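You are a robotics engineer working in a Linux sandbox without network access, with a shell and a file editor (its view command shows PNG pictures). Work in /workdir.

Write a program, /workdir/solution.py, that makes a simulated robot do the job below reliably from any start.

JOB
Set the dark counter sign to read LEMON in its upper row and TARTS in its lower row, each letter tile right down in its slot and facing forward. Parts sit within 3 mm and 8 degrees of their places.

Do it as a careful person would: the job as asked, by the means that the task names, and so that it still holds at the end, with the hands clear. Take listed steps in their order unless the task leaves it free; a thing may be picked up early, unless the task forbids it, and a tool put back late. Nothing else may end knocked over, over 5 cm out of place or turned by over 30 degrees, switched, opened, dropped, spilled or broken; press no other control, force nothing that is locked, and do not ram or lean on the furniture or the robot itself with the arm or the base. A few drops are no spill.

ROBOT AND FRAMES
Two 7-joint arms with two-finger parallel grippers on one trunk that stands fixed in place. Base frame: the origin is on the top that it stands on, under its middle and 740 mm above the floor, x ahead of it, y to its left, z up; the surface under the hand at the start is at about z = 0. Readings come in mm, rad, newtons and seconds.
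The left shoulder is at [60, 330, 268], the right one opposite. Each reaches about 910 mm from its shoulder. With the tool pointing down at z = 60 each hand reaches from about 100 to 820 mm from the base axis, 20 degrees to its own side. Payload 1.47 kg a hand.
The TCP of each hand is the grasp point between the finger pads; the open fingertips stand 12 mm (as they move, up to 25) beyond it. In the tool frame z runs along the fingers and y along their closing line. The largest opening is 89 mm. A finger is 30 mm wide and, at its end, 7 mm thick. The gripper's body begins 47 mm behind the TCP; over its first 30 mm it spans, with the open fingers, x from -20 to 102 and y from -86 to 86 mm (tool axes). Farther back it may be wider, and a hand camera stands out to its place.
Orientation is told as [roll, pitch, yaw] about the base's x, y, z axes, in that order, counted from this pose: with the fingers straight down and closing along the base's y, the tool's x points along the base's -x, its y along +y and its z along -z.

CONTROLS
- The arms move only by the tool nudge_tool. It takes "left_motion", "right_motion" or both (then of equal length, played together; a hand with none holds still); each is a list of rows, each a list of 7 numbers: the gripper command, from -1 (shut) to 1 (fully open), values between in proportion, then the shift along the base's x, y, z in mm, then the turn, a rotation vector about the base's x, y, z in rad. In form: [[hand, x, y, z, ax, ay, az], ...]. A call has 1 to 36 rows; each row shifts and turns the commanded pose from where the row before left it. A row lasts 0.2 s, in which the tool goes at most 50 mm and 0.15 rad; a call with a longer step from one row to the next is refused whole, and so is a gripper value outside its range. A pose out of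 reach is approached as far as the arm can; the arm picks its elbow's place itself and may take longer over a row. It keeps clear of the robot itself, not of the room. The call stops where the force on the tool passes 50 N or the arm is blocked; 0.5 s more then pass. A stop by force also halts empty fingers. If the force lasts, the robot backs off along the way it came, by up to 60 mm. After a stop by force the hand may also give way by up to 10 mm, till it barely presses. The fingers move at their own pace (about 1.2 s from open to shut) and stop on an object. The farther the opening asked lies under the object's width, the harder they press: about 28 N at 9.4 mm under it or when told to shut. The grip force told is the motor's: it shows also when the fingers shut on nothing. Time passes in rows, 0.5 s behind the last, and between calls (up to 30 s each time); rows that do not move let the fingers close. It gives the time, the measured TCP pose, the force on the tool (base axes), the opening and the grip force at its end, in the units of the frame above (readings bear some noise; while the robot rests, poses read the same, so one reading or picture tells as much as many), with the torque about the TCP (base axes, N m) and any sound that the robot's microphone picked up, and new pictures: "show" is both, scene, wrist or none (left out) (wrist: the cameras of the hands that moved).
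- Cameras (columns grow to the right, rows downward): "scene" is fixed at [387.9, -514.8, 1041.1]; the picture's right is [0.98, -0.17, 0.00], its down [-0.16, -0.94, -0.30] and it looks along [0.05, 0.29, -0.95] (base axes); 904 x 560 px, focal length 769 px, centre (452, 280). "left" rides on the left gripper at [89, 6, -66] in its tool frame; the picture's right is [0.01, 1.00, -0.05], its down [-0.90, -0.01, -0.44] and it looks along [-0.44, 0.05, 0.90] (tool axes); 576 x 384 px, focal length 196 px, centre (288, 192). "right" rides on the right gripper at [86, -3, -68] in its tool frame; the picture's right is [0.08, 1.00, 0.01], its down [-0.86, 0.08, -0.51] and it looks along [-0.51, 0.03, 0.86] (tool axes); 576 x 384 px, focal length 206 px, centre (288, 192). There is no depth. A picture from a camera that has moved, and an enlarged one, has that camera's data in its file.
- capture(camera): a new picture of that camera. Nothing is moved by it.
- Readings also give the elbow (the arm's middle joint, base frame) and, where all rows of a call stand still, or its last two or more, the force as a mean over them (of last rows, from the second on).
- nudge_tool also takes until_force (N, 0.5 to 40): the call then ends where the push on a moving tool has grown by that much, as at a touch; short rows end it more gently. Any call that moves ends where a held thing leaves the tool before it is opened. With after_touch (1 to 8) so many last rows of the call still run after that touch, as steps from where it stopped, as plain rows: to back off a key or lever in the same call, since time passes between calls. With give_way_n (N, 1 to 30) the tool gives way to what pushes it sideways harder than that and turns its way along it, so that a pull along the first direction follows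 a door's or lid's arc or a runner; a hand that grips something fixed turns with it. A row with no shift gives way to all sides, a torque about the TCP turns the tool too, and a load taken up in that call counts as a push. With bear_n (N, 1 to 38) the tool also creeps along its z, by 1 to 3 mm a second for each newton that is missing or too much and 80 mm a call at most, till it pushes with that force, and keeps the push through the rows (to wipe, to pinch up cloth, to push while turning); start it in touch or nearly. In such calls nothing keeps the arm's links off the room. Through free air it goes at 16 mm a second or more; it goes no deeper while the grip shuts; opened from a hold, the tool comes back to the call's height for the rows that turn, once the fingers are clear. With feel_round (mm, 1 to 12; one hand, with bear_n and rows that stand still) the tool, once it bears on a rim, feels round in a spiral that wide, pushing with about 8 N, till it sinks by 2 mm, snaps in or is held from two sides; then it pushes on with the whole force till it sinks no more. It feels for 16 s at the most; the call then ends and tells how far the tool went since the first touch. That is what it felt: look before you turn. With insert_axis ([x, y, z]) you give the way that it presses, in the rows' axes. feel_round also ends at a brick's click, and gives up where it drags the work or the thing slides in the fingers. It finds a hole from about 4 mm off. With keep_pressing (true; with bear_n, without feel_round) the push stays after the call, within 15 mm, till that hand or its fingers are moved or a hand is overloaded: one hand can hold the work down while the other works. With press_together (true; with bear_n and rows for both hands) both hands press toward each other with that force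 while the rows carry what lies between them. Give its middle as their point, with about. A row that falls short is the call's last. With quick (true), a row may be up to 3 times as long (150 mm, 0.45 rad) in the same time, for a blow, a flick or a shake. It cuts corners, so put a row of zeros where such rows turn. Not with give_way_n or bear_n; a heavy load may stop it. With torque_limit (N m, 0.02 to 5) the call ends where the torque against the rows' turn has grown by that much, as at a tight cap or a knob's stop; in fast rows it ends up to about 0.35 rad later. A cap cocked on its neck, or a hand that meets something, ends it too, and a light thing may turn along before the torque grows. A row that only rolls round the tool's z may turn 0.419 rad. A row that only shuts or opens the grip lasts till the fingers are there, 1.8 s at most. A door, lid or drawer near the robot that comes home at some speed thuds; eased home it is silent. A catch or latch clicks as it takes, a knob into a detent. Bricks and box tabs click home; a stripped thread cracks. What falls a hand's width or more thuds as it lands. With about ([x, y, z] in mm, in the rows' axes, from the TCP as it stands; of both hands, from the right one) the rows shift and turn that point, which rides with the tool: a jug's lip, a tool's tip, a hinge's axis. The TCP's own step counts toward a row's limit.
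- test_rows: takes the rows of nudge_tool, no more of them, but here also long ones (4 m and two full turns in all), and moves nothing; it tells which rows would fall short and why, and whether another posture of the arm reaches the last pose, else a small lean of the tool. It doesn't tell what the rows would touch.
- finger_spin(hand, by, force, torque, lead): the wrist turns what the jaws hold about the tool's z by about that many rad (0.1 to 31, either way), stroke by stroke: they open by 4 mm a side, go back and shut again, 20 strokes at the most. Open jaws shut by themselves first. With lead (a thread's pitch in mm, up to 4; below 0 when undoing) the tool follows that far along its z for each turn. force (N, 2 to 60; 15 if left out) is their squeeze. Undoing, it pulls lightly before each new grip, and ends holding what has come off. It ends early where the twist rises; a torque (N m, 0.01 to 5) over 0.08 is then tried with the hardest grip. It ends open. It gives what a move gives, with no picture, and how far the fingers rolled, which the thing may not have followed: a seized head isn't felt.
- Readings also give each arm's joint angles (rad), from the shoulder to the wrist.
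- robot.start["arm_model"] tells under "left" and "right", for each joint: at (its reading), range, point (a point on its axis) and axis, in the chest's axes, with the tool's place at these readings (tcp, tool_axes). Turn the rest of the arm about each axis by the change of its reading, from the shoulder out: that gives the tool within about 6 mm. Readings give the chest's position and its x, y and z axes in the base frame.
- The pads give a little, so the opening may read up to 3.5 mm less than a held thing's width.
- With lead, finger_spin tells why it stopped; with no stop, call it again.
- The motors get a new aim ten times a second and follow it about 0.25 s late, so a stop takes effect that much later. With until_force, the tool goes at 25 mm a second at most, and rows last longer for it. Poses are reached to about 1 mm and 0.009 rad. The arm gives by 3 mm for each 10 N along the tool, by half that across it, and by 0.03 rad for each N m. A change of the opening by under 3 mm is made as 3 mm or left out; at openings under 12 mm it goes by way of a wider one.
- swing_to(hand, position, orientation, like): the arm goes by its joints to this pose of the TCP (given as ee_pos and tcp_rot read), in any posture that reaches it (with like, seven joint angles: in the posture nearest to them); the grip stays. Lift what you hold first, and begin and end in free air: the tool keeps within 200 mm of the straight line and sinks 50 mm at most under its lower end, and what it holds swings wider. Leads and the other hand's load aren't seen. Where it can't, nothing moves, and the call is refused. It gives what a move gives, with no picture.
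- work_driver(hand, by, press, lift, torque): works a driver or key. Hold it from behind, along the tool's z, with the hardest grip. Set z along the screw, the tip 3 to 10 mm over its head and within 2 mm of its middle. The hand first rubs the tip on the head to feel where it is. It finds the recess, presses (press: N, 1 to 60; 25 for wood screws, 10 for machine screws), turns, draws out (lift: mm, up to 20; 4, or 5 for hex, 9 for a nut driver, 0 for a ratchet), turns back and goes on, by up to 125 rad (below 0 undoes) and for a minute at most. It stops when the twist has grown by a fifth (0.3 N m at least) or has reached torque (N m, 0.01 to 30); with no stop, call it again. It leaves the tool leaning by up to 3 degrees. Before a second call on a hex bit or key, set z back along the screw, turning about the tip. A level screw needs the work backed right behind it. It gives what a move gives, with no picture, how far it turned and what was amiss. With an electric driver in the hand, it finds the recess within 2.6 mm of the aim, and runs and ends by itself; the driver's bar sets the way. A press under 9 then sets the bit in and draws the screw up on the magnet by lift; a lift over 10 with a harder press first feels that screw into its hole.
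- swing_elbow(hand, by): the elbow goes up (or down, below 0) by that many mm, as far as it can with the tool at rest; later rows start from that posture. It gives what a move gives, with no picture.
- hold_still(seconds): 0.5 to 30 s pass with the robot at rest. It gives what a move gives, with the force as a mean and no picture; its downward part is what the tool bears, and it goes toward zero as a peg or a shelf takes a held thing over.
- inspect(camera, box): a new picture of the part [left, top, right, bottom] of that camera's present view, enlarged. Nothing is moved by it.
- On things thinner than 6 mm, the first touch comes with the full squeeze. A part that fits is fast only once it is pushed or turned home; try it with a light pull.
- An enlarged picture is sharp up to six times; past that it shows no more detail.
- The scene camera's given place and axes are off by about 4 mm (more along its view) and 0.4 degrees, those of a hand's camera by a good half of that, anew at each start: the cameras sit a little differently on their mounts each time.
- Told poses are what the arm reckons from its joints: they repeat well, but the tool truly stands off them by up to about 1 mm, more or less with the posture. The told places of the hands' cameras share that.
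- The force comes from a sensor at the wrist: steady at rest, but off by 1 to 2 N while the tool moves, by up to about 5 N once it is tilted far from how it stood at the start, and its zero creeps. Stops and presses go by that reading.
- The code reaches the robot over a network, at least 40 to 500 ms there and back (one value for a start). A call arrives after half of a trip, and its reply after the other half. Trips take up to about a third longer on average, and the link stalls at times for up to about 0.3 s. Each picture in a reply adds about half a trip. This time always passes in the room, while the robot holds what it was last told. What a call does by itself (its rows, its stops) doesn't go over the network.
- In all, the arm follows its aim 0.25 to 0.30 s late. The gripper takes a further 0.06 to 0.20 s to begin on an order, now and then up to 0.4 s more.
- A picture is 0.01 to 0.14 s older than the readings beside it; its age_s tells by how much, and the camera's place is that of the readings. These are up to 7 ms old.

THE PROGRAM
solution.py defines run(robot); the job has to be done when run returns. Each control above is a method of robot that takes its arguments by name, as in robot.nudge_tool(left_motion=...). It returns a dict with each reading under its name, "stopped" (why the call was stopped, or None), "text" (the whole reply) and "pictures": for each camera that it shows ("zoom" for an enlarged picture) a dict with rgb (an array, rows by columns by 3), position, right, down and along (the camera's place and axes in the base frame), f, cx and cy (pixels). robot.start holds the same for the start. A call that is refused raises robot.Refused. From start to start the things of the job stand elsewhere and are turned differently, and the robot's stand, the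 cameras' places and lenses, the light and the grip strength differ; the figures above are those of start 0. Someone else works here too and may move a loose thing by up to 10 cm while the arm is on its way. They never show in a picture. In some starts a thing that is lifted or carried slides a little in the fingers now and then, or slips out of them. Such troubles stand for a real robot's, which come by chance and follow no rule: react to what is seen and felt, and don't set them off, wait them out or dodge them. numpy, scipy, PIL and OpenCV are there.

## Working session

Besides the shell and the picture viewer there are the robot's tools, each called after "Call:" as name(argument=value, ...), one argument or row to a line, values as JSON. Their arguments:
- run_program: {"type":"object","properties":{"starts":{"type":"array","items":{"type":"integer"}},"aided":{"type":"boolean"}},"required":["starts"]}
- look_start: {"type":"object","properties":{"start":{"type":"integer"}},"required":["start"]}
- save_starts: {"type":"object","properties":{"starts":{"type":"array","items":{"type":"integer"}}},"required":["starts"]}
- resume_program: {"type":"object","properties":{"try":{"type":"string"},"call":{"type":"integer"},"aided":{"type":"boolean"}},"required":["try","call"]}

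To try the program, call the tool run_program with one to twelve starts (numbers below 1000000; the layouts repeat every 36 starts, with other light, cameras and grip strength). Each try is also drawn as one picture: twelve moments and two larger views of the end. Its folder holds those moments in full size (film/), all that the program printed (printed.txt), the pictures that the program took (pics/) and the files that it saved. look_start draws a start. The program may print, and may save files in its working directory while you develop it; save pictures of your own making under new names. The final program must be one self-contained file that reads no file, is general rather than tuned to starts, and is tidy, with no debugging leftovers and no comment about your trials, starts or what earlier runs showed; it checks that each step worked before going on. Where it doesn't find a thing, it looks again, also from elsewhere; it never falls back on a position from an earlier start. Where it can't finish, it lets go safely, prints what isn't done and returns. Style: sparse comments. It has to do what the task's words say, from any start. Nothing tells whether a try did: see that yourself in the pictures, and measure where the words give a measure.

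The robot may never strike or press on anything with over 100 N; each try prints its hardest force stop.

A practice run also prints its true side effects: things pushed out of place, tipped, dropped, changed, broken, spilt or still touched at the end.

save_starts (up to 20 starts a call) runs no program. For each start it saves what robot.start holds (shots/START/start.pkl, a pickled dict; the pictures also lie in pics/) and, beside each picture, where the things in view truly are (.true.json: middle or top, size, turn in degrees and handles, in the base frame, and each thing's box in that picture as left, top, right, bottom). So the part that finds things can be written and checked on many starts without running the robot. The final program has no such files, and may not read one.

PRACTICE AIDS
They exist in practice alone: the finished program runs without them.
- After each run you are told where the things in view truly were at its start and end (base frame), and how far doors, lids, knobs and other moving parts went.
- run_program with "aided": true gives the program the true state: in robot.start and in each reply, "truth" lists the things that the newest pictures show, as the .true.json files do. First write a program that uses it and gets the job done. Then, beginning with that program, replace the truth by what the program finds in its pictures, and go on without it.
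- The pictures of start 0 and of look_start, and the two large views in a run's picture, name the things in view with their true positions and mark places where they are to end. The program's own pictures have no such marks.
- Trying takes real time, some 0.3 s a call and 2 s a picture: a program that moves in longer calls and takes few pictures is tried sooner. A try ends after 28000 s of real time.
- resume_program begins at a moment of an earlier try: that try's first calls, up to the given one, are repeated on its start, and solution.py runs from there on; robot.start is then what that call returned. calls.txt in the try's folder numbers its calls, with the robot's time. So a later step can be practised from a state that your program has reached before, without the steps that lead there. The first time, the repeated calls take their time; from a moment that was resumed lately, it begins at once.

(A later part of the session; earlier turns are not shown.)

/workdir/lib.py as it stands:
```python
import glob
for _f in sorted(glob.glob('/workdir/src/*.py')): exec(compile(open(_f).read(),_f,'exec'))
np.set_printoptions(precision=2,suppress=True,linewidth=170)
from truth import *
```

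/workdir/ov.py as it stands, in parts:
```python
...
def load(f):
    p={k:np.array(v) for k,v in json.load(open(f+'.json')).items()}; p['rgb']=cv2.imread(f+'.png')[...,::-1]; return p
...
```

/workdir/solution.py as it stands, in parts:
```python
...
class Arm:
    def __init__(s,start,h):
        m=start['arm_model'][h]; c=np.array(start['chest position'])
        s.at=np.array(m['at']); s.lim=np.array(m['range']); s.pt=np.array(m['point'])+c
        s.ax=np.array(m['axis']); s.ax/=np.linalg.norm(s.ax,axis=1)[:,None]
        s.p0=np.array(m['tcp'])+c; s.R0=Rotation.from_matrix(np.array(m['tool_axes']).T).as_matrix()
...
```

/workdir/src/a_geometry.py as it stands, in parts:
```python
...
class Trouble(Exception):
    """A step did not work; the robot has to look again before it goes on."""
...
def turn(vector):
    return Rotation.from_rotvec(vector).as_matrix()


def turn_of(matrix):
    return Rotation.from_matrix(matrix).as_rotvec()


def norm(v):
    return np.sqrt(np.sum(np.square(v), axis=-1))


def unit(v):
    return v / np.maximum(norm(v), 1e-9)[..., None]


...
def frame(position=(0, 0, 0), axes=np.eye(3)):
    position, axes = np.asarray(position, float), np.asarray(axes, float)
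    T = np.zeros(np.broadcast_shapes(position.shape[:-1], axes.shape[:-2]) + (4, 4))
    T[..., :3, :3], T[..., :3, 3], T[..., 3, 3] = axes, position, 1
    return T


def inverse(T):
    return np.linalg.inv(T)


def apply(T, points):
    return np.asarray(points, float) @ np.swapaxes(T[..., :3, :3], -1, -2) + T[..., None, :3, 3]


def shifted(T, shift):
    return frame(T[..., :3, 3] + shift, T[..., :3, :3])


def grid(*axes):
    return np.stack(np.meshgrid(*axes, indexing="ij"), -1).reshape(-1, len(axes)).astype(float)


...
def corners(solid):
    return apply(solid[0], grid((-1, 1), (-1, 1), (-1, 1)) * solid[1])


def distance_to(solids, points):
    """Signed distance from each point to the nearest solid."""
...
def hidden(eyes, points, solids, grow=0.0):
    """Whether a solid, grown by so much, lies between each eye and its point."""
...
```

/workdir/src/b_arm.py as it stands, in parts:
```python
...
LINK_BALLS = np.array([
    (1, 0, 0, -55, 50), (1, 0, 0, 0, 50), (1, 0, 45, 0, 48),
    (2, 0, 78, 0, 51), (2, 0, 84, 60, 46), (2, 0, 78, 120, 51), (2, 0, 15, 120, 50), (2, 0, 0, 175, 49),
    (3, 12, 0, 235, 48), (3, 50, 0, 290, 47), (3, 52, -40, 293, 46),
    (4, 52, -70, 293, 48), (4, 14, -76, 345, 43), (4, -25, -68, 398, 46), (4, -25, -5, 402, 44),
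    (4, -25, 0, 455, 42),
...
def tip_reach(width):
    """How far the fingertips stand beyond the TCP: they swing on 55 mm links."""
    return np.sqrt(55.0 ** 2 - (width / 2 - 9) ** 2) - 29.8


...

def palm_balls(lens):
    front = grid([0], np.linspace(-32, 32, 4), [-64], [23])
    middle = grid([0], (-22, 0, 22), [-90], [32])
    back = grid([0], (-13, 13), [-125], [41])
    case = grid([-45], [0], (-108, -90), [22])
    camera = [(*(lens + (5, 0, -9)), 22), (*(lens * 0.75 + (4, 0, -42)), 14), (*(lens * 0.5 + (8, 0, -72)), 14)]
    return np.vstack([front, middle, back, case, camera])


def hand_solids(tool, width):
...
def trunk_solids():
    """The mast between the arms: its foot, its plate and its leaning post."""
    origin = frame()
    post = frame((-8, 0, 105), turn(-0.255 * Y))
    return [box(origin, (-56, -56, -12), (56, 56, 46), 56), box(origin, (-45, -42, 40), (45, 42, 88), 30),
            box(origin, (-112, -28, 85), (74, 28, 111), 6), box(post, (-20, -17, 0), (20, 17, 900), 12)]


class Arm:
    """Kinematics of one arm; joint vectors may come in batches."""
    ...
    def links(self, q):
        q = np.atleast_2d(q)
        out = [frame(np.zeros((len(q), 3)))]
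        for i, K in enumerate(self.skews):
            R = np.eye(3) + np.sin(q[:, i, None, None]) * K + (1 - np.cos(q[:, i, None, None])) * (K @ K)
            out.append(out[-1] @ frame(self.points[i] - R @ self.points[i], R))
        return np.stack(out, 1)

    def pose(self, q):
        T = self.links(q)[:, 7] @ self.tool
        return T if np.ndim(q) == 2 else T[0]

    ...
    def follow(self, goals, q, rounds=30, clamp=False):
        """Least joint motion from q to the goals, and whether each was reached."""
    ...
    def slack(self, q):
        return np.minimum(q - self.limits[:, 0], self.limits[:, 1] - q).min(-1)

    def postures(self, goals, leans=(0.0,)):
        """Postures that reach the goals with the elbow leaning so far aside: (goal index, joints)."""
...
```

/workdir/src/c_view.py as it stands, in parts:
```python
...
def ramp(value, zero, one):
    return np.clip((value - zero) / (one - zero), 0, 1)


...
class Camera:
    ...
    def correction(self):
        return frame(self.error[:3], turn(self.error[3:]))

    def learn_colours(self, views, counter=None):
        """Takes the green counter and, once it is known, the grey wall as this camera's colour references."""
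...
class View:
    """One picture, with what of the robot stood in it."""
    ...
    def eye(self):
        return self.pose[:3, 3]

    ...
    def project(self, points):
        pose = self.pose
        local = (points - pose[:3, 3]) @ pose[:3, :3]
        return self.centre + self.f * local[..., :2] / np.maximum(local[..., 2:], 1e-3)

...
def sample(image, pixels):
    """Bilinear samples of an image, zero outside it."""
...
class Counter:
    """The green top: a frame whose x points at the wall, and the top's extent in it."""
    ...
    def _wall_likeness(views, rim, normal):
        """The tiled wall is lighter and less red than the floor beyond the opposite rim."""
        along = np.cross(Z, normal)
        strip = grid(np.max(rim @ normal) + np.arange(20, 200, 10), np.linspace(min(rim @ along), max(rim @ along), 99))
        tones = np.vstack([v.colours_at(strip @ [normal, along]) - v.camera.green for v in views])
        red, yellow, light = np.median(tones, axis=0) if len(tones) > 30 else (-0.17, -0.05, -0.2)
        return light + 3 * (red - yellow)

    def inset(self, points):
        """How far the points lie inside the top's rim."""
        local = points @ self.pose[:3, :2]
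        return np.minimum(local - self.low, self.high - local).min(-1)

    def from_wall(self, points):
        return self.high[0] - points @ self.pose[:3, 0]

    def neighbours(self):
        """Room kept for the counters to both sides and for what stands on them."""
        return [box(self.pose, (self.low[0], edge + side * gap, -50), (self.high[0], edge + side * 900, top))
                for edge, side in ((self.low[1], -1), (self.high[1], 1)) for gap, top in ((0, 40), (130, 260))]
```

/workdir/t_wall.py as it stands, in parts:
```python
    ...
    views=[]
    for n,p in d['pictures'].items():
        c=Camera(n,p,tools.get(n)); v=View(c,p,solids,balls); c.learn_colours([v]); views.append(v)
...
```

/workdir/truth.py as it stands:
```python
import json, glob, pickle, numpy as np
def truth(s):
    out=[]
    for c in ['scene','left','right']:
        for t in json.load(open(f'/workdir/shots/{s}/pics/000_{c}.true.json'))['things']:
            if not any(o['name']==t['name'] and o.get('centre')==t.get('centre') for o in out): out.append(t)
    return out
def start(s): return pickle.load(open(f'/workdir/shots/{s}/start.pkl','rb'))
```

```bash
cd /workdir && df -h . | tail -1 && python3 - <<'E'
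s=open('src/c_view.py').read()
s=s.replace('''"""The tiled wall is lighter and less red than the floor beyond the opposite rim."""''','''"""The wall is lighter and less red than the floor beyond the opposite rim, and rather ahead than behind."""''')
s=s.replace("return light + 3 * (red - yellow)","return light + 3 * (red - yellow) + 0.6 * normal[0]")
open('src/c_view.py','w').write(s)
s=open('src/b_arm.py').read()
s=s.replace('''def palm_balls''','''def rough_finger_balls(width):
    tip, pad = tip_reach(width), width / 2
    return np.array([(0, s * y, z, r) for s in (-1, 1) for y, z, r in
                     ((pad + 4, tip - 10, 19), (pad + 10, tip - 38, 20), (pad + 25, tip - 72, 22))])


def palm_balls''')
open('src/b_arm.py','w').write(s)
E
cat > src/f_rig.py <<'E'


# ---------------------------------------------------------------- moving the arms

TRAVEL_FLOOR = 120.0
JOINT_SWEEP = np.array([600.0, 650, 500, 550, 300, 280, 120])
NO_BALLS = np.zeros((0, 4))


def other(hand):
    return HANDS[1 - HANDS.index(hand)]


def joint_distance(a, b):
    return norm((a - b) * JOINT_SWEEP)


def joint_line(a, b):
    return np.linspace(a, b, 2 + int(joint_distance(a, b) / 18))


def along_path(path):
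    return np.vstack([joint_line(a, b) for a, b in zip(path, path[1:])])


def ball_gaps(a, a_radii, b, b_radii):
    """Least gap between two batches of balls."""
    squares = np.sum(a * a, -1)[..., None] + np.sum(b * b, -1)[..., None, :] - 2 * a @ np.swapaxes(b, -1, -2)
    return (np.sqrt(np.maximum(squares, 0)) - a_radii[:, None] - b_radii).min((-1, -2))


class Rig:
    """The robot with its readings, its cameras and collision-free motion."""

    def __init__(self, robot, scene):
        self.robot, self.scene, self.now = robot, scene, robot.start
        self.random = np.random.default_rng(0)
        self.arms = {h: Arm(robot.start["arm_model"][h], robot.start["chest position"]) for h in HANDS}
        self.aim = {h: self.tool(h) for h in HANDS}
        self.grip = {h: FULL_OPEN for h in HANDS}
        self.load = {h: NO_BALLS for h in HANDS}
        self.cameras = {name: Camera(name, p, self.aim.get(name)) for name, p in robot.start["pictures"].items()}
        self.palm = {h: palm_balls(self.cameras[h].mount[:3, 3]) for h in HANDS}
        self.trunk = trunk_solids()

    def joints(self, hand):
        return np.array(self.now[f"{hand}_joint angles"], float)

    def tool(self, hand):
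        axes = Rotation.from_euler("xyz", self.now[f"{hand}_tcp_rot"]).as_matrix() @ TOOL_DOWN
        return frame(self.now[f"{hand}_ee_pos"], axes)

    def width(self, hand):
        return float(np.clip(self.now[f"{hand}_width"], 0, FULL_OPEN))

    def body(self):
        return self.trunk + self.arms["left"].base + self.arms["right"].base

    def rough_balls(self, hand, q=None):
        on_tool = np.vstack([self.palm[hand], rough_finger_balls(self.width(hand)), self.load[hand]])
        return self.arms[hand].balls(self.joints(hand) if q is None else q, on_tool)

    def view(self, name, picture):
        solids, balls = self.body(), []
        for hand in HANDS:
            solids = solids + hand_solids(self.tool(hand), self.width(hand))
            centres, radii = self.arms[hand].balls(self.joints(hand), NO_BALLS if hand == name else self.palm[hand])
            balls.append(np.c_[centres[0], radii])
        return View(self.cameras[name], picture, solids, np.vstack(balls))

    def photo(self, name):
        return self.view(name, self.robot.capture(camera=name)["pictures"][name])

    def close_up(self, hand, points):
        """An enlarged picture of the part of the hand camera's view that holds the points."""
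        camera = self.cameras[hand]
        local = apply(inverse(self.tool(hand) @ camera.mount @ camera.correction()), points)
        pixels = np.clip(camera.centre + camera.f * local[:, :2] / np.maximum(local[:, 2:], 1), 0, camera.size)
        half = camera.size / 2 * np.clip(np.max((np.ptp(pixels, axis=0) + 4) / camera.size), 1 / 6, 1)
        middle = np.clip((pixels.min(0) + pixels.max(0)) / 2, half, camera.size - half)
        part = [int(round(v)) for v in (*(middle - half), *(middle + half))]
        return self.view(hand, self.robot.inspect(camera=hand, box=part)["pictures"]["zoom"])

    def _robot_room(self, hand, centres, radii, margin):
        """Room left to the wall, the trunk, both arms' bases and the arm's own upper links."""
        link = np.r_[LINK_BALLS[:, 0], np.full(len(radii) - len(LINK_BALLS), 7)]
        wall = self.scene.counter.from_wall(centres) - radii - np.where(link <= 2, 8, 22)
        moving, outer, inner = link >= 3, link >= 5, link <= 2
        body = distance_to(self.body(), centres[:, moving]) - radii[moving]
        shoulder = norm(centres[:, moving] - self.arms[other(hand)].shoulder) - 60 - radii[moving]
        own = ball_gaps(centres[:, outer], radii[outer], centres[:, inner], radii[inner])
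        hand_balls, forearm = link == 7, (link == 3) | (link == 4)
        folded = ball_gaps(centres[:, hand_balls], radii[hand_balls], centres[:, forearm], radii[forearm])
        return np.minimum(wall[:, 2:].min(1), np.min([body.min(1), shoulder.min(1), own, folded], 0) - margin)

    def travel_room(self, hand, q):
        """Room to spare, in mm, for passing through these postures above all the low things."""
        centres, radii = self.rough_balls(hand, q)
        floor = centres[..., 2] - radii - TRAVEL_FLOOR
        things = distance_to(self.scene.tall_solids(), centres[:, 8:]) - radii[8:] - 18
        return np.min([floor.min(1), things.min(1), self._robot_room(hand, centres, radii, 16)], 0)

    def work_room(self, hand, q, solids):
        """Room to spare for the links and the palm during slow work near the things."""
        centres, radii = self.arms[hand].balls(q, self.palm[hand])
        gaps = np.minimum(distance_to(solids, centres[:, 8:]), centres[:, 8:, 2] - self.scene.level) - radii[8:]
        return np.minimum(gaps.min(1) - 5, self._robot_room(hand, centres, radii, 6))

    def arm_gap(self, hand, q, other_q=None):
        return ball_gaps(*self.rough_balls(hand, q), *self.rough_balls(other(hand), other_q)) - 35

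    def plan_path(self, hand, goal, room):
        start = self.joints(hand)
        ends = np.array([start, goal])
        lacks = np.minimum(room(ends), 0) - 2

        def free(a, b):
            q = joint_line(a, b)
            eased = np.min([lack * ramp(joint_distance(q, end), 200, 60) for end, lack in zip(ends, lacks)], 0)
            return np.all(room(q) >= eased)

        if free(start, goal):
            return [start, goal]
        arm = self.arms[hand]
        trees = [[[start]], [[goal]]]
        for attempt in range(700):
            grown = attempt % 2
            if attempt < 6:
                raised = shifted(arm.pose(ends[grown]), Z * 60 * (1 + attempt // 2))
                wish = arm.follow(raised, ends[grown])[0][0]
            else:
                spread = min(0.25 + attempt / 200, 1.2)
                wish = start + self.random.random(7) * (goal - start) + self.random.normal(0, spread, 7)
            wish = np.clip(wish, arm.limits[:, 0] + 0.1, arm.limits[:, 1] - 0.1)
            branch = min(trees[grown], key=lambda b: joint_distance(b[-1], wish))
            node = branch[-1] + (wish - branch[-1]) * min(1, 350 / max(joint_distance(branch[-1], wish), 1))
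            if not free(branch[-1], node):
                continue
            trees[grown].append(branch + [node])
            for facing in sorted(trees[1 - grown], key=lambda b: joint_distance(b[-1], node))[:2]:
                if free(node, facing[-1]):
                    path = trees[grown][-1] + facing[::-1]
                    return self._shortened(path[::-1] if grown else path, free)
        return None

    @staticmethod
    def _shortened(path, free):
        short, at = [path[0]], 0
        while at < len(path) - 1:
            at = next(k for k in range(len(path) - 1, at, -1) if k == at + 1 or free(path[at], path[k]))
            short.append(path[at])
        return short

    def _swing(self, hand, a, b):
        """Goes from a to b by the joints, in parts that stay near the straight line."""
        arm = self.arms[hand]
        track = arm.pose(np.linspace(a, b, 9))[:, :3, 3]
        if norm(track - np.linspace(track[0], track[-1], 9)).max() > 130 or track[:, 2].min() < track[[0, -1], 2].min() - 25:
            self._swing(hand, a, (a + b) / 2)
            self._swing(hand, (a + b) / 2, b)
            return
        T = arm.pose(b)
        angles = Rotation.from_matrix(T[:3, :3] @ TOOL_DOWN).as_euler("xyz")
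        try:
            self.now = self.robot.swing_to(hand=hand, position=T[:3, 3].tolist(), orientation=angles.tolist(),
                                           like=b.tolist())
        except self.robot.Refused as refusal:
            raise Trouble(f"a swing was refused: {refusal}") from None
        self.aim[hand] = self.tool(hand) if self.now["stopped"] else T
        if self.now["stopped"]:
            raise Trouble(f"a swing was {self.now['stopped']}")
        if np.abs(self.joints(hand) - b).max() > 0.35:
            raise Trouble("the arm took another posture")

    def _run_path(self, hand, path):
        for a, b in zip(path, path[1:]):
            if joint_distance(a, b) > 3:
                self._swing(hand, a, b)

    def go(self, hand, goal, then=()):
        """Travels to a posture; the other arm first makes way for that and for the postures to follow."""
        then = np.vstack([goal, *then])
        idle = other(hand)
        path = self.plan_path(hand, goal, lambda q: self.travel_room(hand, q))
        if path is None:
            raise Trouble("no free way for the arm")
        if self.arm_gap(hand, np.vstack([along_path(path)[1:], then])).min() < 0:
            if not self.make_way(idle, np.vstack([along_path(path)[1::2], then])):
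                if self.arm_gap(hand, then).min() < 0 and not self.make_way(idle, then):
                    raise Trouble("the other arm cannot make way")
                path = self._path_past_arm(hand, goal)
                if path is None:
                    raise Trouble("no free way past the other arm")
        self._run_path(hand, path)

    def _path_past_arm(self, hand, goal):
        return self.plan_path(hand, goal, lambda q: np.minimum(self.travel_room(hand, q), self.arm_gap(hand, q)))

    def make_way(self, hand, needed):
        """Parks this arm clear of the other arm's needed postures."""
        arm, now = self.arms[hand], self.joints(hand)
        shapes = ((-0.45, 2.1), (-0.1, 1.75), (-0.75, 2.15), (-0.2, 1.2))
        rests = np.array([(heading, pitch, 0, elbow, 0, np.pi - pitch - elbow, 0)
                          for heading in np.arange(-2.8, 2.81, 0.2) for pitch, elbow in shapes])
        rests[:, 6] = np.clip(now[6], -2.5, 2.5)
        rests = rests[self.travel_room(hand, rests) > 0]
        centres, radii = self.rough_balls(other(hand), needed)
        gaps = np.array([ball_gaps(*self.rough_balls(hand, q), centres, radii).min() for q in rests])
        outward = arm.pose(rests)[:, 1, 3] * np.sign(arm.shoulder[1])
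        cost = 0.3 * joint_distance(rests, now) - 2 * np.minimum(gaps, 200) - 0.5 * outward
        for k in [k for k in np.argsort(cost) if gaps[k] > 35][:4]:
            path = self._path_past_arm(hand, rests[k])
            if path is not None:
                self._run_path(hand, path)
                return True
        return False

    def rows(self, hand, poses, step):
        rows, at = [], self.aim[hand]
        for T in poses:
            shift, spin = T[:3, 3] - at[:3, 3], turn_of(T[:3, :3] @ at[:3, :3].T)
            count = 1 + int(max(norm(shift) / step, norm(spin) / min(0.12, step / 60)))
            rows += [[float(v) for v in (2 * self.grip[hand] / FULL_OPEN - 1, *shift / count, *spin / count)]] * count
            at = T
        return rows

    def in_reach(self, hand, poses):
        reply = self.robot.test_rows(**{f"{hand}_motion": self.rows(hand, poses, 25)[:36]})
        return "fall short" not in reply["text"]

    def line(self, hand, *poses, step=16.0, **options):
        """Moves straight through the poses; gives the reason if it was stopped."""
        rows = self.rows(hand, poses, step)
        for first in range(0, len(rows), 36):
            self.now = self.robot.nudge_tool(**{f"{hand}_motion": rows[first:first + 36]}, **options)
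            if self.now["stopped"]:
                self.aim[hand] = self.tool(hand)
                return self.now["stopped"]
        self.aim[hand] = poses[-1]
        if norm(self.tool(hand)[:3, 3] - poses[-1][:3, 3]) > 6:
            self.aim[hand] = self.tool(hand)
            return "the arm fell short"
        return None

    def set_grip(self, hand, width):
        self.grip[hand] = float(np.clip(width, 0, FULL_OPEN))
        self.line(hand, self.aim[hand])

    def stations(self, hand, tools):
        """Free postures for the tool poses: (pose index, joints, cost of getting there)."""
        index, q = self.arms[hand].postures(tools, (0.0, self.random.uniform(-0.7, 0.7)))
        if len(q):
            free = (self.travel_room(hand, q) > 3) & (self.arms[hand].slack(q) > 0.12)
            index, q = index[free], q[free]
        if not len(q):
            return index, q, np.zeros(0)
        travel = np.abs(q - self.joints(hand))
        return index, q, travel.max(1) + 0.3 * travel.sum(1) + 3.0 * (self.arm_gap(hand, q) < 0)

    def tools_at(self, hand, eyes, lean):
        """Tool poses that put the camera at the eyes, pointing down within lean and turned at random."""
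        count = len(eyes)
        tilt = np.c_[self.random.uniform(-lean, lean, (count, 2)), np.zeros(count)]
        axes = turn(tilt) @ turn(np.outer(self.random.uniform(-np.pi, np.pi, count), Z)) @ TOOL_DOWN
        return frame(eyes - axes @ self.cameras[hand].mount[:3, 3], axes)

    def in_sight(self, hand, tools, points):
        """For each tool pose and point, whether it is in the picture and not behind the fingers."""
        camera = self.cameras[hand]
        local = apply(inverse(tools @ camera.mount), points)
        pixels = camera.f * local[..., :2] / np.maximum(local[..., 2:], 1)
        fingers = hand_solids(frame(), self.width(hand))
        return (np.all(np.abs(pixels) < camera.size / 2 - 8, -1)
                & ~hidden(camera.mount[:3, 3], apply(inverse(tools), points), fingers, 5))

    def look_from(self, hands, eyes, merit, points, lean=0.4):
        """Takes a hand's camera to one of the better eyes, with the points in its picture; gives that hand."""
        order = np.argsort(-merit)
        order = order[merit[order] > 0]
        for part in (order[:40], order[40:160], order[160:600]):
            options = []
            for hand in hands if len(part) else ():
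                pick = self.random.choice(part, 900)
                tools = self.tools_at(hand, eyes[pick], lean)
                good = np.flatnonzero(self.in_sight(hand, tools, points).all(1))[:150]
                if len(good):
                    index, q, cost = self.stations(hand, tools[good])
                    options += zip(merit[pick[good[index]]] / merit.max() - 0.06 * cost, [hand] * len(q), q)
            for _, hand, q in sorted(options, key=lambda o: -o[0])[:3]:
                try:
                    self.go(hand, q)
                    return hand
                except Trouble as trouble:
                    print(f"Trying another viewpoint: {trouble}")
        return None
E
cat > rec.py <<'E'


# ---- development recorder
_run = run
class _Rec:
    def __init__(s, robot):
        s._r = robot; s.log = []; s.start = robot.start; s.Refused = robot.Refused; s._add('start', {}, robot.start)
    def _add(s, name, k, o):
        if isinstance(o, dict):
            o = dict(o); o['pictures'] = {c: {**p, 'rgb': cv2.imencode('.png', np.asarray(p['rgb']))[1]} for c, p in o.get('pictures', {}).items()}
        s.log.append((name, k, o))
    def __getattr__(s, name):
        def f(**k):
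            try: o = getattr(s._r, name)(**k)
            except s._r.Refused as e:
                s._add(name, k, str(e)); raise
            s._add(name, k, o); return o
        return f
def run(robot):
    import pickle, time, traceback, builtins
    global print
    r = _Rec(robot); t = time.time(); lines = []
    def print(*a, **k): lines.append('[%d] ' % (len(r.log) - 1) + ' '.join(map(str, a)))
    try: _run(r)
    except Exception: print(traceback.format_exc())
    pickle.dump(r.log, open('log.pkl', 'wb'))
    print('calls', len(r.log), 'pics', sum(len(o['pictures']) for _, _, o in r.log if isinstance(o, dict)), 'real %.0f' % (time.time() - t), 'cpu %.0f' % time.process_time())
    open('out.txt', 'w').write('\n'.join(lines) + '\n'); builtins.print('\n'.join(lines)[-500:])
E
cat > exp/collect.py <<'E'

class Scene0:
    level=-4.; counter=None; clutter=[]
    def tall_solids(s): return s.clutter+s.counter.neighbours()
def run(robot):
    scene=Scene0(); rig=Rig(robot,scene); T=[]
    def note(o):
        for t in o.get('truth',[]):
            if not any(u['name']==t['name'] and norm(np.subtract(u['centre'],t['centre']))<5 for u in T): T.append(t)
    views=[rig.view(n,p) for n,p in robot.start['pictures'].items()]
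    for v in views: v.camera.learn_colours([v])
    scene.counter=Counter(views)
    for h in HANDS:
        rig.set_grip(h,14)
        q=rig.joints(h)
        for k in range(3):
            q2=q.copy(); q2[6]-=np.sign(q[6])*1.57*(k+1)
            if abs(q2[6])>2.95: continue
            try: rig._swing(h,rig.joints(h),q2)
            except Trouble as e: print(e)
            views.append(rig.photo(h))
    for c in rig.cameras.values(): c.learn_colours([v for v in views if v.camera is c])
    scene.counter=Counter(views)
    scene.clutter=[box(frame(),(-900,-1500,0),(1500,1500,195))]
    cells=grid(np.arange(-60,900,40),np.arange(-900,900,40),[20])
    cells=cells[(scene.counter.inset(cells)>40)&(norm(cells)<860)&(distance_to(rig.body(),cells)>15)]
    def quality(eyes,seen):
        d=eyes[:,None]-cells; u=unit(d)
        ways=unit(np.array([(0,0,1),(.7,0,1),(-.7,0,1),(0,.7,1),(0,-.7,1.)]))
        return ramp(u@ways.T,.75,.95)*(seen*np.minimum(1,450/norm(d))**2)[...,None]
    have=np.zeros((len(cells),5))
    def add(v):
        np.maximum(have,quality(v.eye[None],sample(v.clear.astype('f4'),v.project(cells))[None]>.9)[0],out=have)
    for v in views:
        if v.camera.name!='scene': add(v)
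    for k in range(10):
        opts=[]
        for h in HANDS:
            eyes=cells[rig.random.integers(len(cells),size=200)]+np.outer(rig.random.uniform(300,380,200),Z)
            tools=rig.tools_at(h,eyes,.35); i,q,cost=rig.stations(h,tools)
            if not len(i): continue
            seen=rig.in_sight(h,tools[i],cells)&~hidden(eyes[i,None],cells,rig.body())
            gain=(np.exp(-have.sum(1))-np.exp(-np.maximum(have,quality(eyes[i],seen)).sum(2))).sum(1)
            opts+=zip(gain/(1+.1*cost),[h]*len(q),q)
        g,h,q=max(opts,key=lambda o:o[0])
        try: rig.go(h,q)
        except Trouble as e: print(e); continue
        v=rig.photo(h); views.append(v); add(v); print(h,round(g,1),np.percentile(have.sum(1),[0,5,50]).round(1))
    for _,_,o in robot.log:
        if isinstance(o,dict): note(o)
    def fr(t): return frame(t['centre'],turn(Z*np.radians(t['yaw'])))
    def sol(t): return (fr(t),np.array(t['size'])/2,0)
    def look(hands,S,az,el,dist):
        c=S[0][:3,3]; d=unit(rig.random.normal(size=(1500,3))); d[:,2]=abs(d[:,2]); r=rig.random.uniform(dist,dist+120,1500)
        eyes=c+d*r[:,None]; want=np.array([np.cos(az)*np.sin(el),np.sin(az)*np.sin(el),np.cos(el)])
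        merit=np.exp(8*(d@want-1))*(eyes[:,2]>300)*~hidden(eyes,c,rig.body())
        h=rig.look_from(hands,eyes,merit,corners(S))
        if h: rig.close_up(h,corners((S[0],S[1]+10,0)))
        else: print('no view')
    sign=[t for t in T if t['name']=='counter sign'][0]
    for h in HANDS:
        for az in range(4): look([h],sol(sign),az*1.57,.5,300)
        for w in(89,50,14):
            rig.set_grip(h,w); rig.close_up(h,apply(rig.tool(h),grid((-20,20),(-w/2-15,w/2+15),(-15,30))))
    for t in T:
        if t['name'] in('letter p tile','letter c tile'):
            for s in(-1,1): look(HANDS,(fr(t)@frame((22,-10,-10)),np.array([95,45,35]),0),np.radians(t['yaw'])+s*1.57,.45,280)
        elif 'tile' in t['name'] and t['foot_top_z'][0]<sign['foot_top_z'][0]+3:
            for s in(-1,1): look(HANDS,(fr(t),np.array([25,25,25]),0),np.radians(t['yaw'])+s*1.2,.5,300)
E
cat src/a* src/b* src/c* src/f* exp/collect.py rec.py > solution.py
```

```text
/dev/vda        252G  1.7G   80G   2% /
```

Call:
run_program(
  starts=[21,25,9],
  aided=true,
)

```text
start 21: the program ran to its end; ended at 124 s after 93 calls; force stops 0; side effects: none; picture: runs/006_start21/film.png
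truly, at the start (base frame, mm): counter sign middle [389.0, 112.0, 21.0], turned 26.0 degrees; letter t tile middle [30.0, -108.0, 22.0], turned 39.0 degrees; letter a tile middle [206.0, -93.0, 63.0], turned -148.0 degrees; letter r tile middle [281.0, -45.0, 63.0], turned 33.0 degrees; letter t tile middle [96.0, 58.0, 22.0], turned -151.0 degrees; letter s tile middle [202.0, 63.0, 12.0], turned -48.0 degrees; letter l tile middle [693.0, 375.0, 22.0], turned -147.0 degrees; letter e tile middle [630.0, 143.0, 34.0], turned -149.0 degrees; letter m tile middle [706.0, 189.0, 34.0], turned 31.0 degrees; letter o tile middle [771.0, 167.0, 63.0], turned -147.0 degrees; letter n tile middle [695.0, 121.0, 63.0], turned -149.0 degrees; sign card middle [418.0, -159.0, 96.0], turned -166.0 degrees; letter p tile middle [244.0, -69.0, 63.0], turned -147.0 degrees; letter u tile middle [169.0, -117.0, 63.0], turned -147.0 degrees; letter block middle [210.0, -58.0, 21.0], turned -147.0 degrees; letter h tile middle [657.0, 98.0, 63.0], turned -149.0 degrees
truly, at the end (base frame, mm): counter sign middle [389.0, 112.0, 21.0], turned 26.0 degrees; letter t tile middle [30.0, -108.0, 22.0], turned 39.0 degrees; letter a tile middle [206.0, -93.0, 63.0], turned -148.0 degrees; letter r tile middle [281.0, -45.0, 63.0], turned 33.0 degrees; letter t tile middle [96.0, 58.0, 22.0], turned -151.0 degrees; letter s tile middle [202.0, 63.0, 12.0], turned -48.0 degrees; letter l tile middle [693.0, 375.0, 22.0], turned -147.0 degrees; letter e tile middle [630.0, 143.0, 34.0], turned -149.0 degrees; letter m tile middle [706.0, 189.0, 34.0], turned 31.0 degrees; letter o tile middle [771.0, 167.0, 63.0], turned -147.0 degrees; letter n tile middle [695.0, 121.0, 63.0],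 turned -149.0 degrees; letter h tile middle [657.0, 98.0, 63.0], turned -149.0 degrees; letter c tile middle [733.0, 144.0, 63.0], turned -149.0 degrees; letter block middle [699.0, 157.0, 21.0], turned -149.0 degrees; lid middle [973.0, 104.0, 153.0], turned -111.0 degrees; sign card middle [418.0, -159.0, 96.0], turned -166.0 degrees
[16] right 23.8 [0.  0.2 2.6]
[18] right 20.0 [0.  0.8 2.9]
[20] left 8.9 [0.  0.9 3.1]
[22] right 9.2 [0.  1.1 3.2]
[25] left 5.9 [0.  1.3 3.5]
[27] right 5.5 [0.  1.4 3.5]
[30] right 5.0 [0.  1.5 3.8]
[33] right 4.1 [0.  1.5 3.8]
[35] right 4.4 [0.  1.7 3.9]
[37] right 3.9 [0.  1.7 3.9]
[93] calls 94 pics 45 real 91 cpu 15

start 25: the program ran to its end; ended at 164 s after 109 calls; force stops 0; side effects: none; picture: runs/006_start25/film.png
truly, at the start (base frame, mm): counter sign middle [357.0, 15.0, 24.0], turned 103.0 degrees; letter t tile middle [751.0, -92.0, 25.0], turned -89.0 degrees; letter a tile middle [559.0, 101.0, 65.0], turned 153.0 degrees; letter r tile middle [114.0, 167.0, 65.0], turned 159.0 degrees; letter t tile middle [544.0, -44.0, 6.0], turned 169.0 degrees; letter s tile middle [543.0, -116.0, 25.0], turned -65.0 degrees; letter l tile middle [53.0, 129.0, 25.0], turned 38.0 degrees; letter e tile middle [136.0, 105.0, 37.0], turned 158.0 degrees; letter m tile middle [194.0, 136.0, 65.0], turned 158.0 degrees; letter o tile middle [635.0, 63.0, 65.0], turned 153.0 degrees; letter n tile middle [212.0, 1.0, 25.0], turned -117.0 degrees; sign card middle [570.0, 305.0, 94.0], turned -3.0 degrees; letter h tile middle [234.0, 120.0, 65.0], turned -22.0 degrees; letter p tile middle [597.0, 82.0, 65.0], turned -27.0 degrees; letter block middle [604.0, 48.0, 24.0], turned -27.0 degrees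; letter u tile middle [674.0, 43.0, 65.0], turned -27.0 degrees
truly, at the end (base frame, mm): counter sign middle [357.0, 15.0, 24.0], turned 103.0 degrees; letter t tile middle [751.0, -92.0, 25.0], turned -89.0 degrees; letter a tile middle [559.0, 101.0, 65.0], turned 153.0 degrees; letter r tile middle [114.0, 167.0, 65.0], turned 159.0 degrees; letter t tile middle [544.0, -44.0, 6.0], turned 169.0 degrees; letter s tile middle [543.0, -116.0, 25.0], turned -65.0 degrees; letter l tile middle [53.0, 129.0, 25.0], turned 38.0 degrees; letter e tile middle [136.0, 105.0, 37.0], turned 158.0 degrees; letter m tile middle [194.0, 136.0, 65.0], turned 158.0 degrees; letter o tile middle [635.0, 63.0, 65.0], turned 153.0 degrees; letter n tile middle [212.0, 1.0, 25.0], turned -117.0 degrees; letter c tile middle [154.0, 152.0, 65.0], turned -22.0 degrees; letter h tile middle [234.0, 120.0, 65.0], turned -22.0 degrees; letter block middle [164.0, 118.0, 24.0], turned -22.0 degrees; sign card middle [570.0, 305.0, 94.0], turned -3.0 degrees; letter p tile middle [597.0, 82.0, 65.0], turned -27.0 degrees
.  0.8 2.7]
[21] right 9.5 [0.  0.9 3.2]
[25] left 6.1 [0.  0.9 3.3]
[27] left 7.4 [0.  1.  3.5]
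[31] left 5.6 [0.  1.5 3.6]
[36] left 4.2 [0.  1.8 3.7]
[41] the arm took another posture
[43] a swing was refused: it found no way there; nothing moved
[45] left 4.3 [0.  1.8 3.7]
[89] Trying another viewpoint: the other arm cannot make way
[89] Trying another viewpoint: the other arm cannot make way
[89] Trying another viewpoint: the other arm cannot make way
[109] calls 110 pics 45 real 112 cpu 17

start 9: the program ran to its end; ended at 157 s after 102 calls; force stops 0; side effects: none; picture: runs/006_start9/film.png
truly, at the start (base frame, mm): counter sign middle [380.0, -25.0, 18.0], turned -137.0 degrees; letter t tile middle [472.0, -386.0, 19.0], turned 27.0 degrees; letter a tile middle [176.0, 152.0, 60.0], turned 129.0 degrees; letter r tile middle [164.0, 85.0, 31.0], turned -50.0 degrees; letter t tile middle [404.0, -319.0, 19.0], turned 125.0 degrees; letter s tile middle [348.0, -191.0, 19.0], turned 177.0 degrees; letter l tile middle [89.0, 195.0, -1.0], turned 9.0 degrees; letter e tile middle [499.0, -249.0, 60.0], turned 145.0 degrees; letter m tile middle [426.0, -200.0, 60.0], turned 145.0 degrees; letter o tile middle [232.0, 84.0, 60.0], turned -50.0 degrees; letter n tile middle [247.0, -21.0, 19.0], turned 126.0 degrees; letter p tile middle [462.0, -225.0, 60.0], turned -35.0 degrees; letter h tile middle [260.0, 50.0, 60.0], turned -51.0 degrees; letter u tile middle [535.0, -274.0, 60.0], turned -35.0 degrees; letter block middle [465.0, -260.0, 18.0], turned -35.0 degrees; letter c tile middle [204.0, 118.0, 60.0], turned -51.0 degrees
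truly, at the end (base frame, mm): counter sign middle [380.0, -25.0, 18.0], turned -137.0 degrees; letter t tile middle [472.0, -386.0, 19.0], turned 27.0 degrees; letter a tile middle [176.0, 152.0, 60.0], turned 129.0 degrees; letter r tile middle [164.0, 85.0, 31.0], turned -50.0 degrees; letter t tile middle [404.0, -319.0, 19.0], turned 125.0 degrees; letter s tile middle [348.0, -191.0, 19.0], turned 177.0 degrees; letter l tile middle [89.0, 195.0, -1.0], turned 9.0 degrees; letter e tile middle [499.0, -249.0, 60.0], turned 145.0 degrees; letter m tile middle [426.0, -200.0, 60.0], turned 145.0 degrees; letter o tile middle [232.0, 84.0, 60.0], turned -50.0 degrees; letter n tile middle [247.0, -21.0, 19.0], turned 126.0 degrees; letter h tile middle [260.0, 50.0, 60.0], turned -51.0 degrees; letter c tile middle [204.0, 118.0, 60.0], turned -51.0 degrees; letter block middle [197.0, 84.0, 18.0], turned -51.0 degrees; lid middle [148.0, 538.0, 149.0], turned -91.0 degrees
[17] left 27.1 [0.  0.4 2.3]
[19] right 20.1 [0.  0.5 2.6]
[22] right 18.3 [0.  1.3 2.9]
[24] right 6.6 [0.  1.3 3. ]
[26] left 5.7 [0.  1.5 3.2]
[29] right 6.1 [0.  1.8 3.4]
[31] left 4.2 [0.  1.9 3.5]
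[33] left 4.2 [0.  1.9 3.5]
[35] left 4.1 [0.  1.9 3.5]
[37] left 3.5 [0.  1.9 3.6]
[57] Trying another viewpoint: the arm took another posture
[102] calls 103 pics 47 real 108 cpu 17
```

```bash
cd /workdir; for s in 21 25 9; do d=$(ls -d runs/*start$s | tail -1); echo $d; ls -la $d/log.pkl; cut -c1-250 $d/out.txt | grep -v "left \|right " ; done
```

```text
runs/006_start21
-rw-r--r-- 1 agent agent 12542196 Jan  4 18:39 runs/006_start21/log.pkl
[93] calls 94 pics 45 real 91 cpu 15
runs/006_start25
-rw-r--r-- 1 agent agent 12922202 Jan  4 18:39 runs/006_start25/log.pkl
[41] the arm took another posture
[43] a swing was refused: it found no way there; nothing moved
[89] Trying another viewpoint: the other arm cannot make way
[89] Trying another viewpoint: the other arm cannot make way
[89] Trying another viewpoint: the other arm cannot make way
[109] calls 110 pics 45 real 112 cpu 17
runs/006_start9
-rw-r--r-- 1 agent agent 14357512 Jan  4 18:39 runs/006_start9/log.pkl
[57] Trying another viewpoint: the arm took another posture
[102] calls 103 pics 47 real 108 cpu 17
```

```bash
cd /workdir && cat >> lib.py <<'E'
def loadlog(d):
    L=pickle.load(open(d+'/log.pkl','rb'))
    for _,_,o in L:
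        if isinstance(o,dict):
            for p in o['pictures'].values(): p['rgb']=cv2.imdecode(p['rgb'],1)
    return L
class Refused(Exception): pass
class Fake:
    Refused=Refused
    def __init__(s,st): s.start=st
def logviews(d,scene=None):
    L=loadlog(d); rig=Rig(Fake(L[0][2]),scene); V=[]
    for i,(n,k,o) in enumerate(L):
        if not isinstance(o,dict): continue
        if 'left_ee_pos' in o: rig.now=o
        for c,p in o['pictures'].items():
            v=rig.view(k['camera'] if c=='zoom' else c,p); v.i=i; v.zoom=c=='zoom'; v.width=rig.width(v.camera.name) if v.camera.name!='scene' else 0; v.truth=o.get('truth'); V.append(v)
    return rig,V,L
def tilemont(ims,cols,out='view/a.png'):
    ims=list(ims)
    while len(ims)%cols: ims.append(0*ims[0])
    cv2.imwrite(out,np.vstack([np.hstack(ims[i:i+cols]) for i in range(0,len(ims),cols)])[...,::-1])
E
python3 - <<'E'
from lib import *
for d in ('runs/006_start25','runs/006_start9','runs/006_start21'):
    L=loadlog(d); prev=L[0][2]
    for i,(n,k,o) in enumerate(L):
        if n=='swing_to':
            h=k['hand']; q0=np.array(prev[h+'_joint angles'])
            if isinstance(o,str): print(i,h,q0,np.array(k['like']),o); continue
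            dq=np.array(o[h+'_joint angles'])-k['like']; T=o['time_s']-prev['time_s']
            if abs(dq).max()>.13: print(i,h,q0,np.array(k['like']),dq,round(T,1))
        if isinstance(o,dict) and 'left_ee_pos' in o: prev=o
rig,V,L=logviews('runs/006_start25')
Zm=[v for v in V if v.zoom]
tilemont([Zm[i].rgb for i in (0,2,4,6,7,9,14,15,16,17,22,23)],3)
E
```

```text
17 right [ 0.19  0.45 -0.01  1.36  0.04  1.29  1.32] [ 0.24 -0.01  0.46  1.62  0.25  1.56  1.15] [ 0.17  0.01 -0.18 -0.01 -0.    0.    0.  ] 3.0
33 left [ 1.42  0.3   0.55  1.59 -0.34  1.51  1.89] [ 0.76 -0.05  0.4   1.65 -0.18  1.74  1.42] [ 0.17  0.   -0.16  0.   -0.01  0.    0.01] 2.4
41 right [-0.86 -0.54  0.17  1.4  -0.19  1.51  1.69] [ 0.11 -0.99  0.32  1.06 -0.38  1.52  0.87] [ 0.35  0.15  0.29 -0.04 -0.52  0.19  0.2 ] 2.3
43 right [ 1.28 -0.95  0.17  1.08  0.19  0.8   1.62] [ 0.81 -0.54  0.65  1.57  0.23  0.91  1.31] it found no way there; nothing moved
91 right [ 0.4   0.45  0.01  1.36 -0.01  1.15  0.89] [ 0.73  0.03 -0.14  1.27 -0.21  1.14  0.91] [-0.18  0.    0.19 -0.01 -0.01  0.    0.  ] 1.6
57 left [0.93 0.06 0.1  1.85 0.12 1.12 0.2 ] [ 0.08 -0.88  0.32  1.95 -0.33  1.84  0.31] [ 0.56  0.11 -0.18 -0.04 -0.21  0.17  0.31] 3.4
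52 left [ 0.64 -0.04  0.01  1.9   0.16  1.39 -0.89] [-0.28 -0.07  0.01  1.83  0.08  1.44 -0.89] [ 0.17 -0.   -0.16  0.   -0.01 -0.    0.01] 3.0
```

View /workdir/view/a.png

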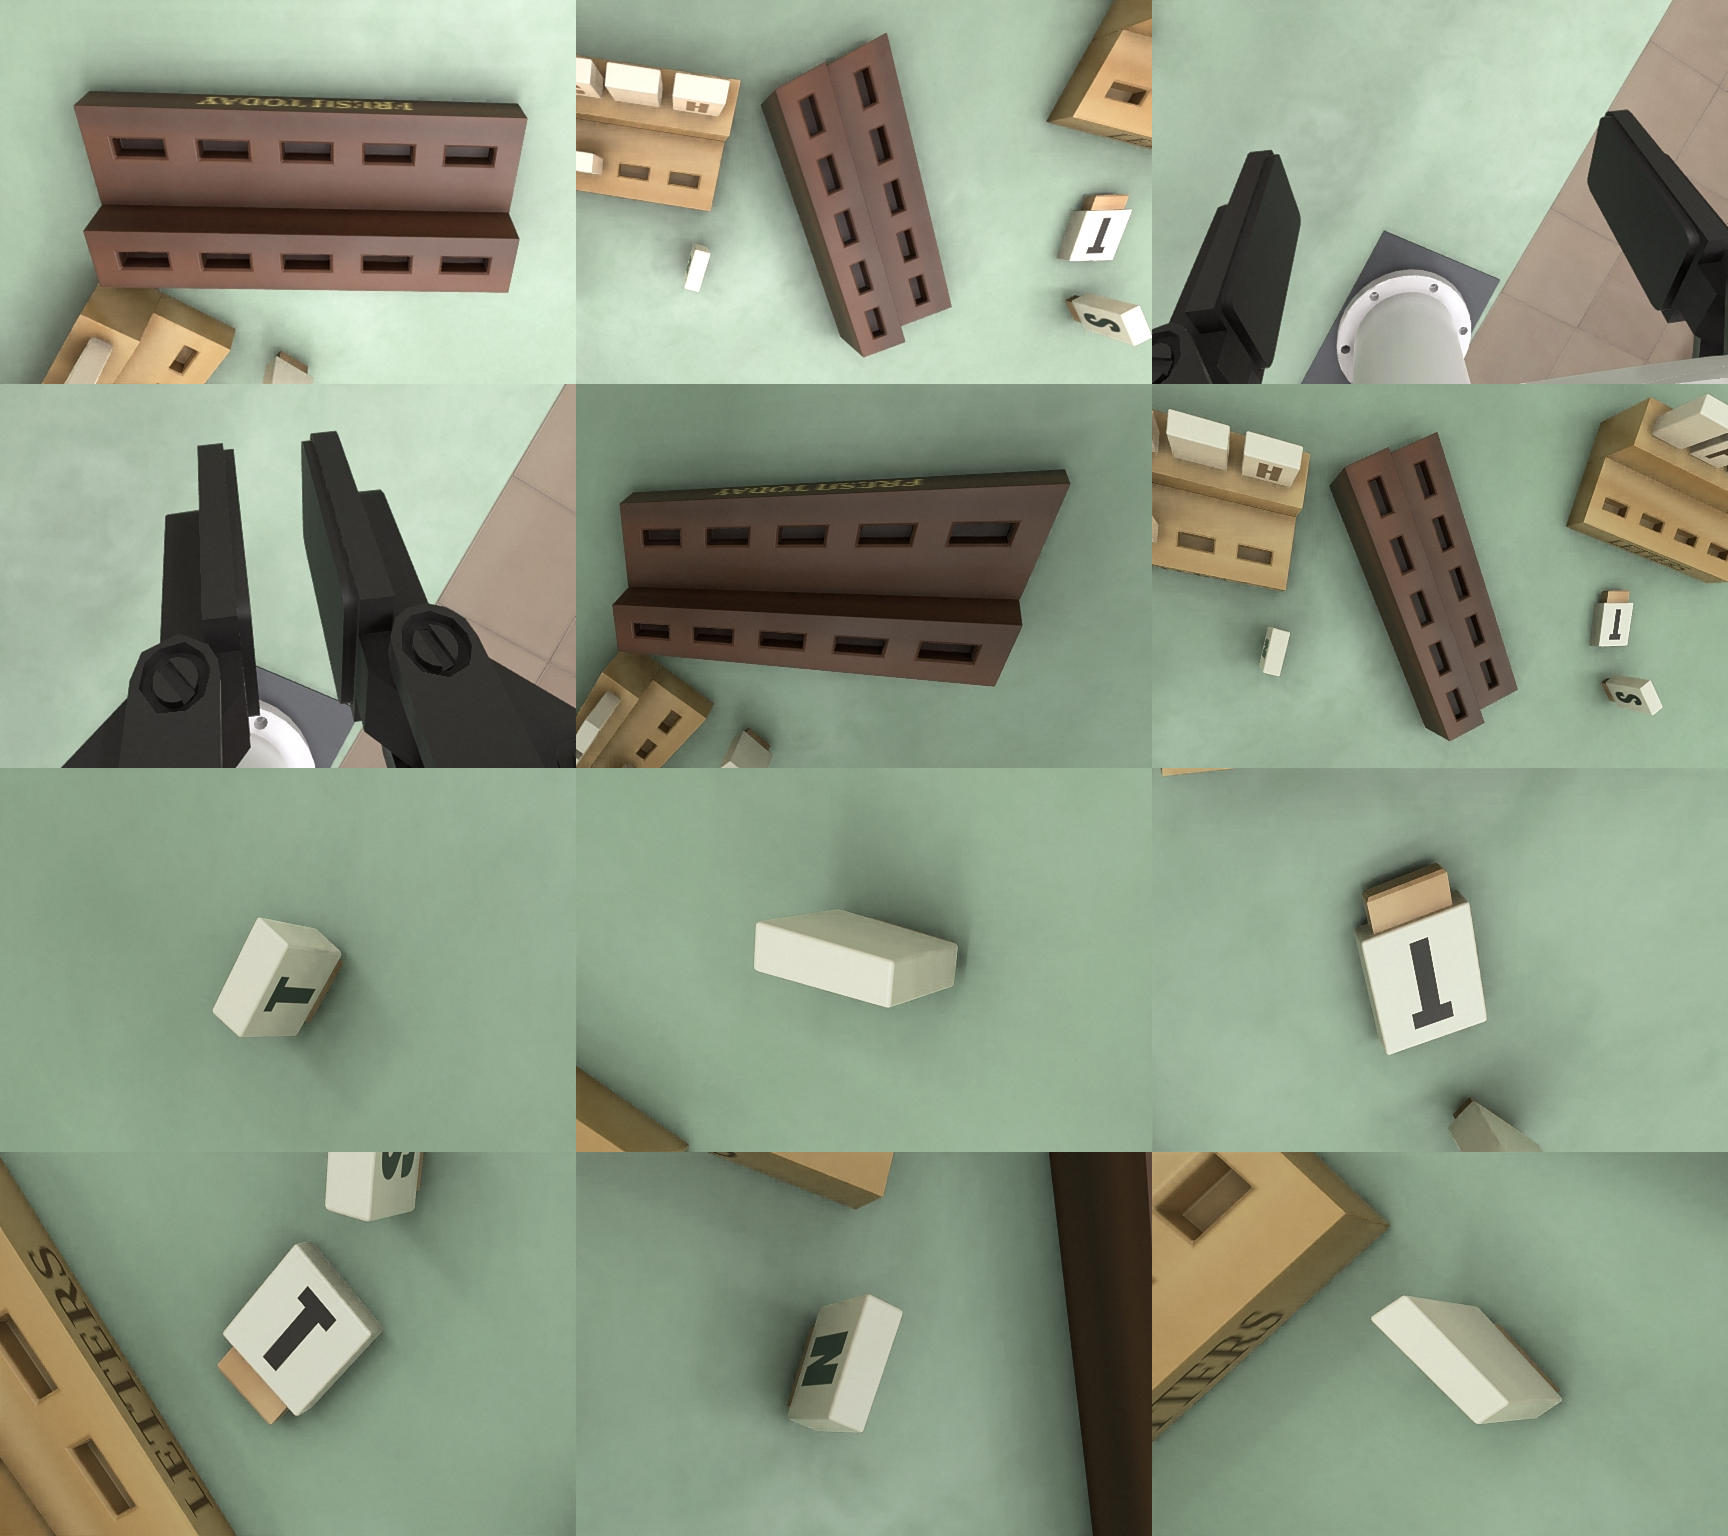

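```bash
cd /workdir && python3 -c "
from lib import *
q0=np.array(start(33)['left_joint angles']); print(q0,(np.array([0.073,-0.077,-0.044,2.068,-0.017,1.143,-2.142])-q0)/(np.array([-.5,-.3,0,2.3,0,1.14,-2])-q0))"
cat > exp/swing.py <<'E'

class C0:
    def from_wall(s,p): return 700-p[...,0]-.1*p[...,1]
class Scene0:
    level=-4.; counter=C0()
    def tall_solids(s): return [box(frame(),(-900,-1500,0),(1500,1500,210))]
def run(robot):
    scene=Scene0(); rig=Rig(robot,scene); rng=np.random.default_rng(int(robot.start['left_ee_pos'][0]*10))
    h=HANDS[int(robot.start['left_ee_pos'][0]*10)%2]
    rig.go(other(h),np.array([-1.4,-.3,0,1.9,0,1.5,-2]))
    A=rig.arms[h]; n=0
    while n<110:
        q=np.array([rng.uniform(-1.5,2),rng.uniform(-1.4,.8),rng.uniform(-1.5,1.5),rng.uniform(.6,3.05),rng.uniform(-1.2,1.2),rng.uniform(-.3,2.4),rng.uniform(-3,3)])
        q0=rig.joints(h); q=q0+(q-q0)*rng.uniform(.3,1)*[1,1,1,1,1,1,.4]
        if rig.travel_room(h,joint_line(q0,q))[1:].min()<min(0,rig.travel_room(h,q0)[0]) or rig.travel_room(h,q)[0]<0 or rig.arm_gap(h,joint_line(q0,q)).min()<0 or A.pose(q)[2,2]>-.3 or A.pose(q)[2,3]>600: continue
        n+=1; T=A.pose(q)
        try: rig.now=robot.swing_to(hand=h,position=T[:3,3].tolist(),orientation=Rotation.from_matrix(T[:3,:3]@TOOL_DOWN).as_euler('xyz').tolist(),like=q.tolist())
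        except robot.Refused as e: pass
E
cat src/a* src/b* src/c* src/f* exp/swing.py rec.py > solution.py
```

```text
[ 0.68  0.31  0.12  1.64 -0.04  1.19 -2.33] [0.52 0.63 1.38 0.65 0.55 0.94 0.57]
```

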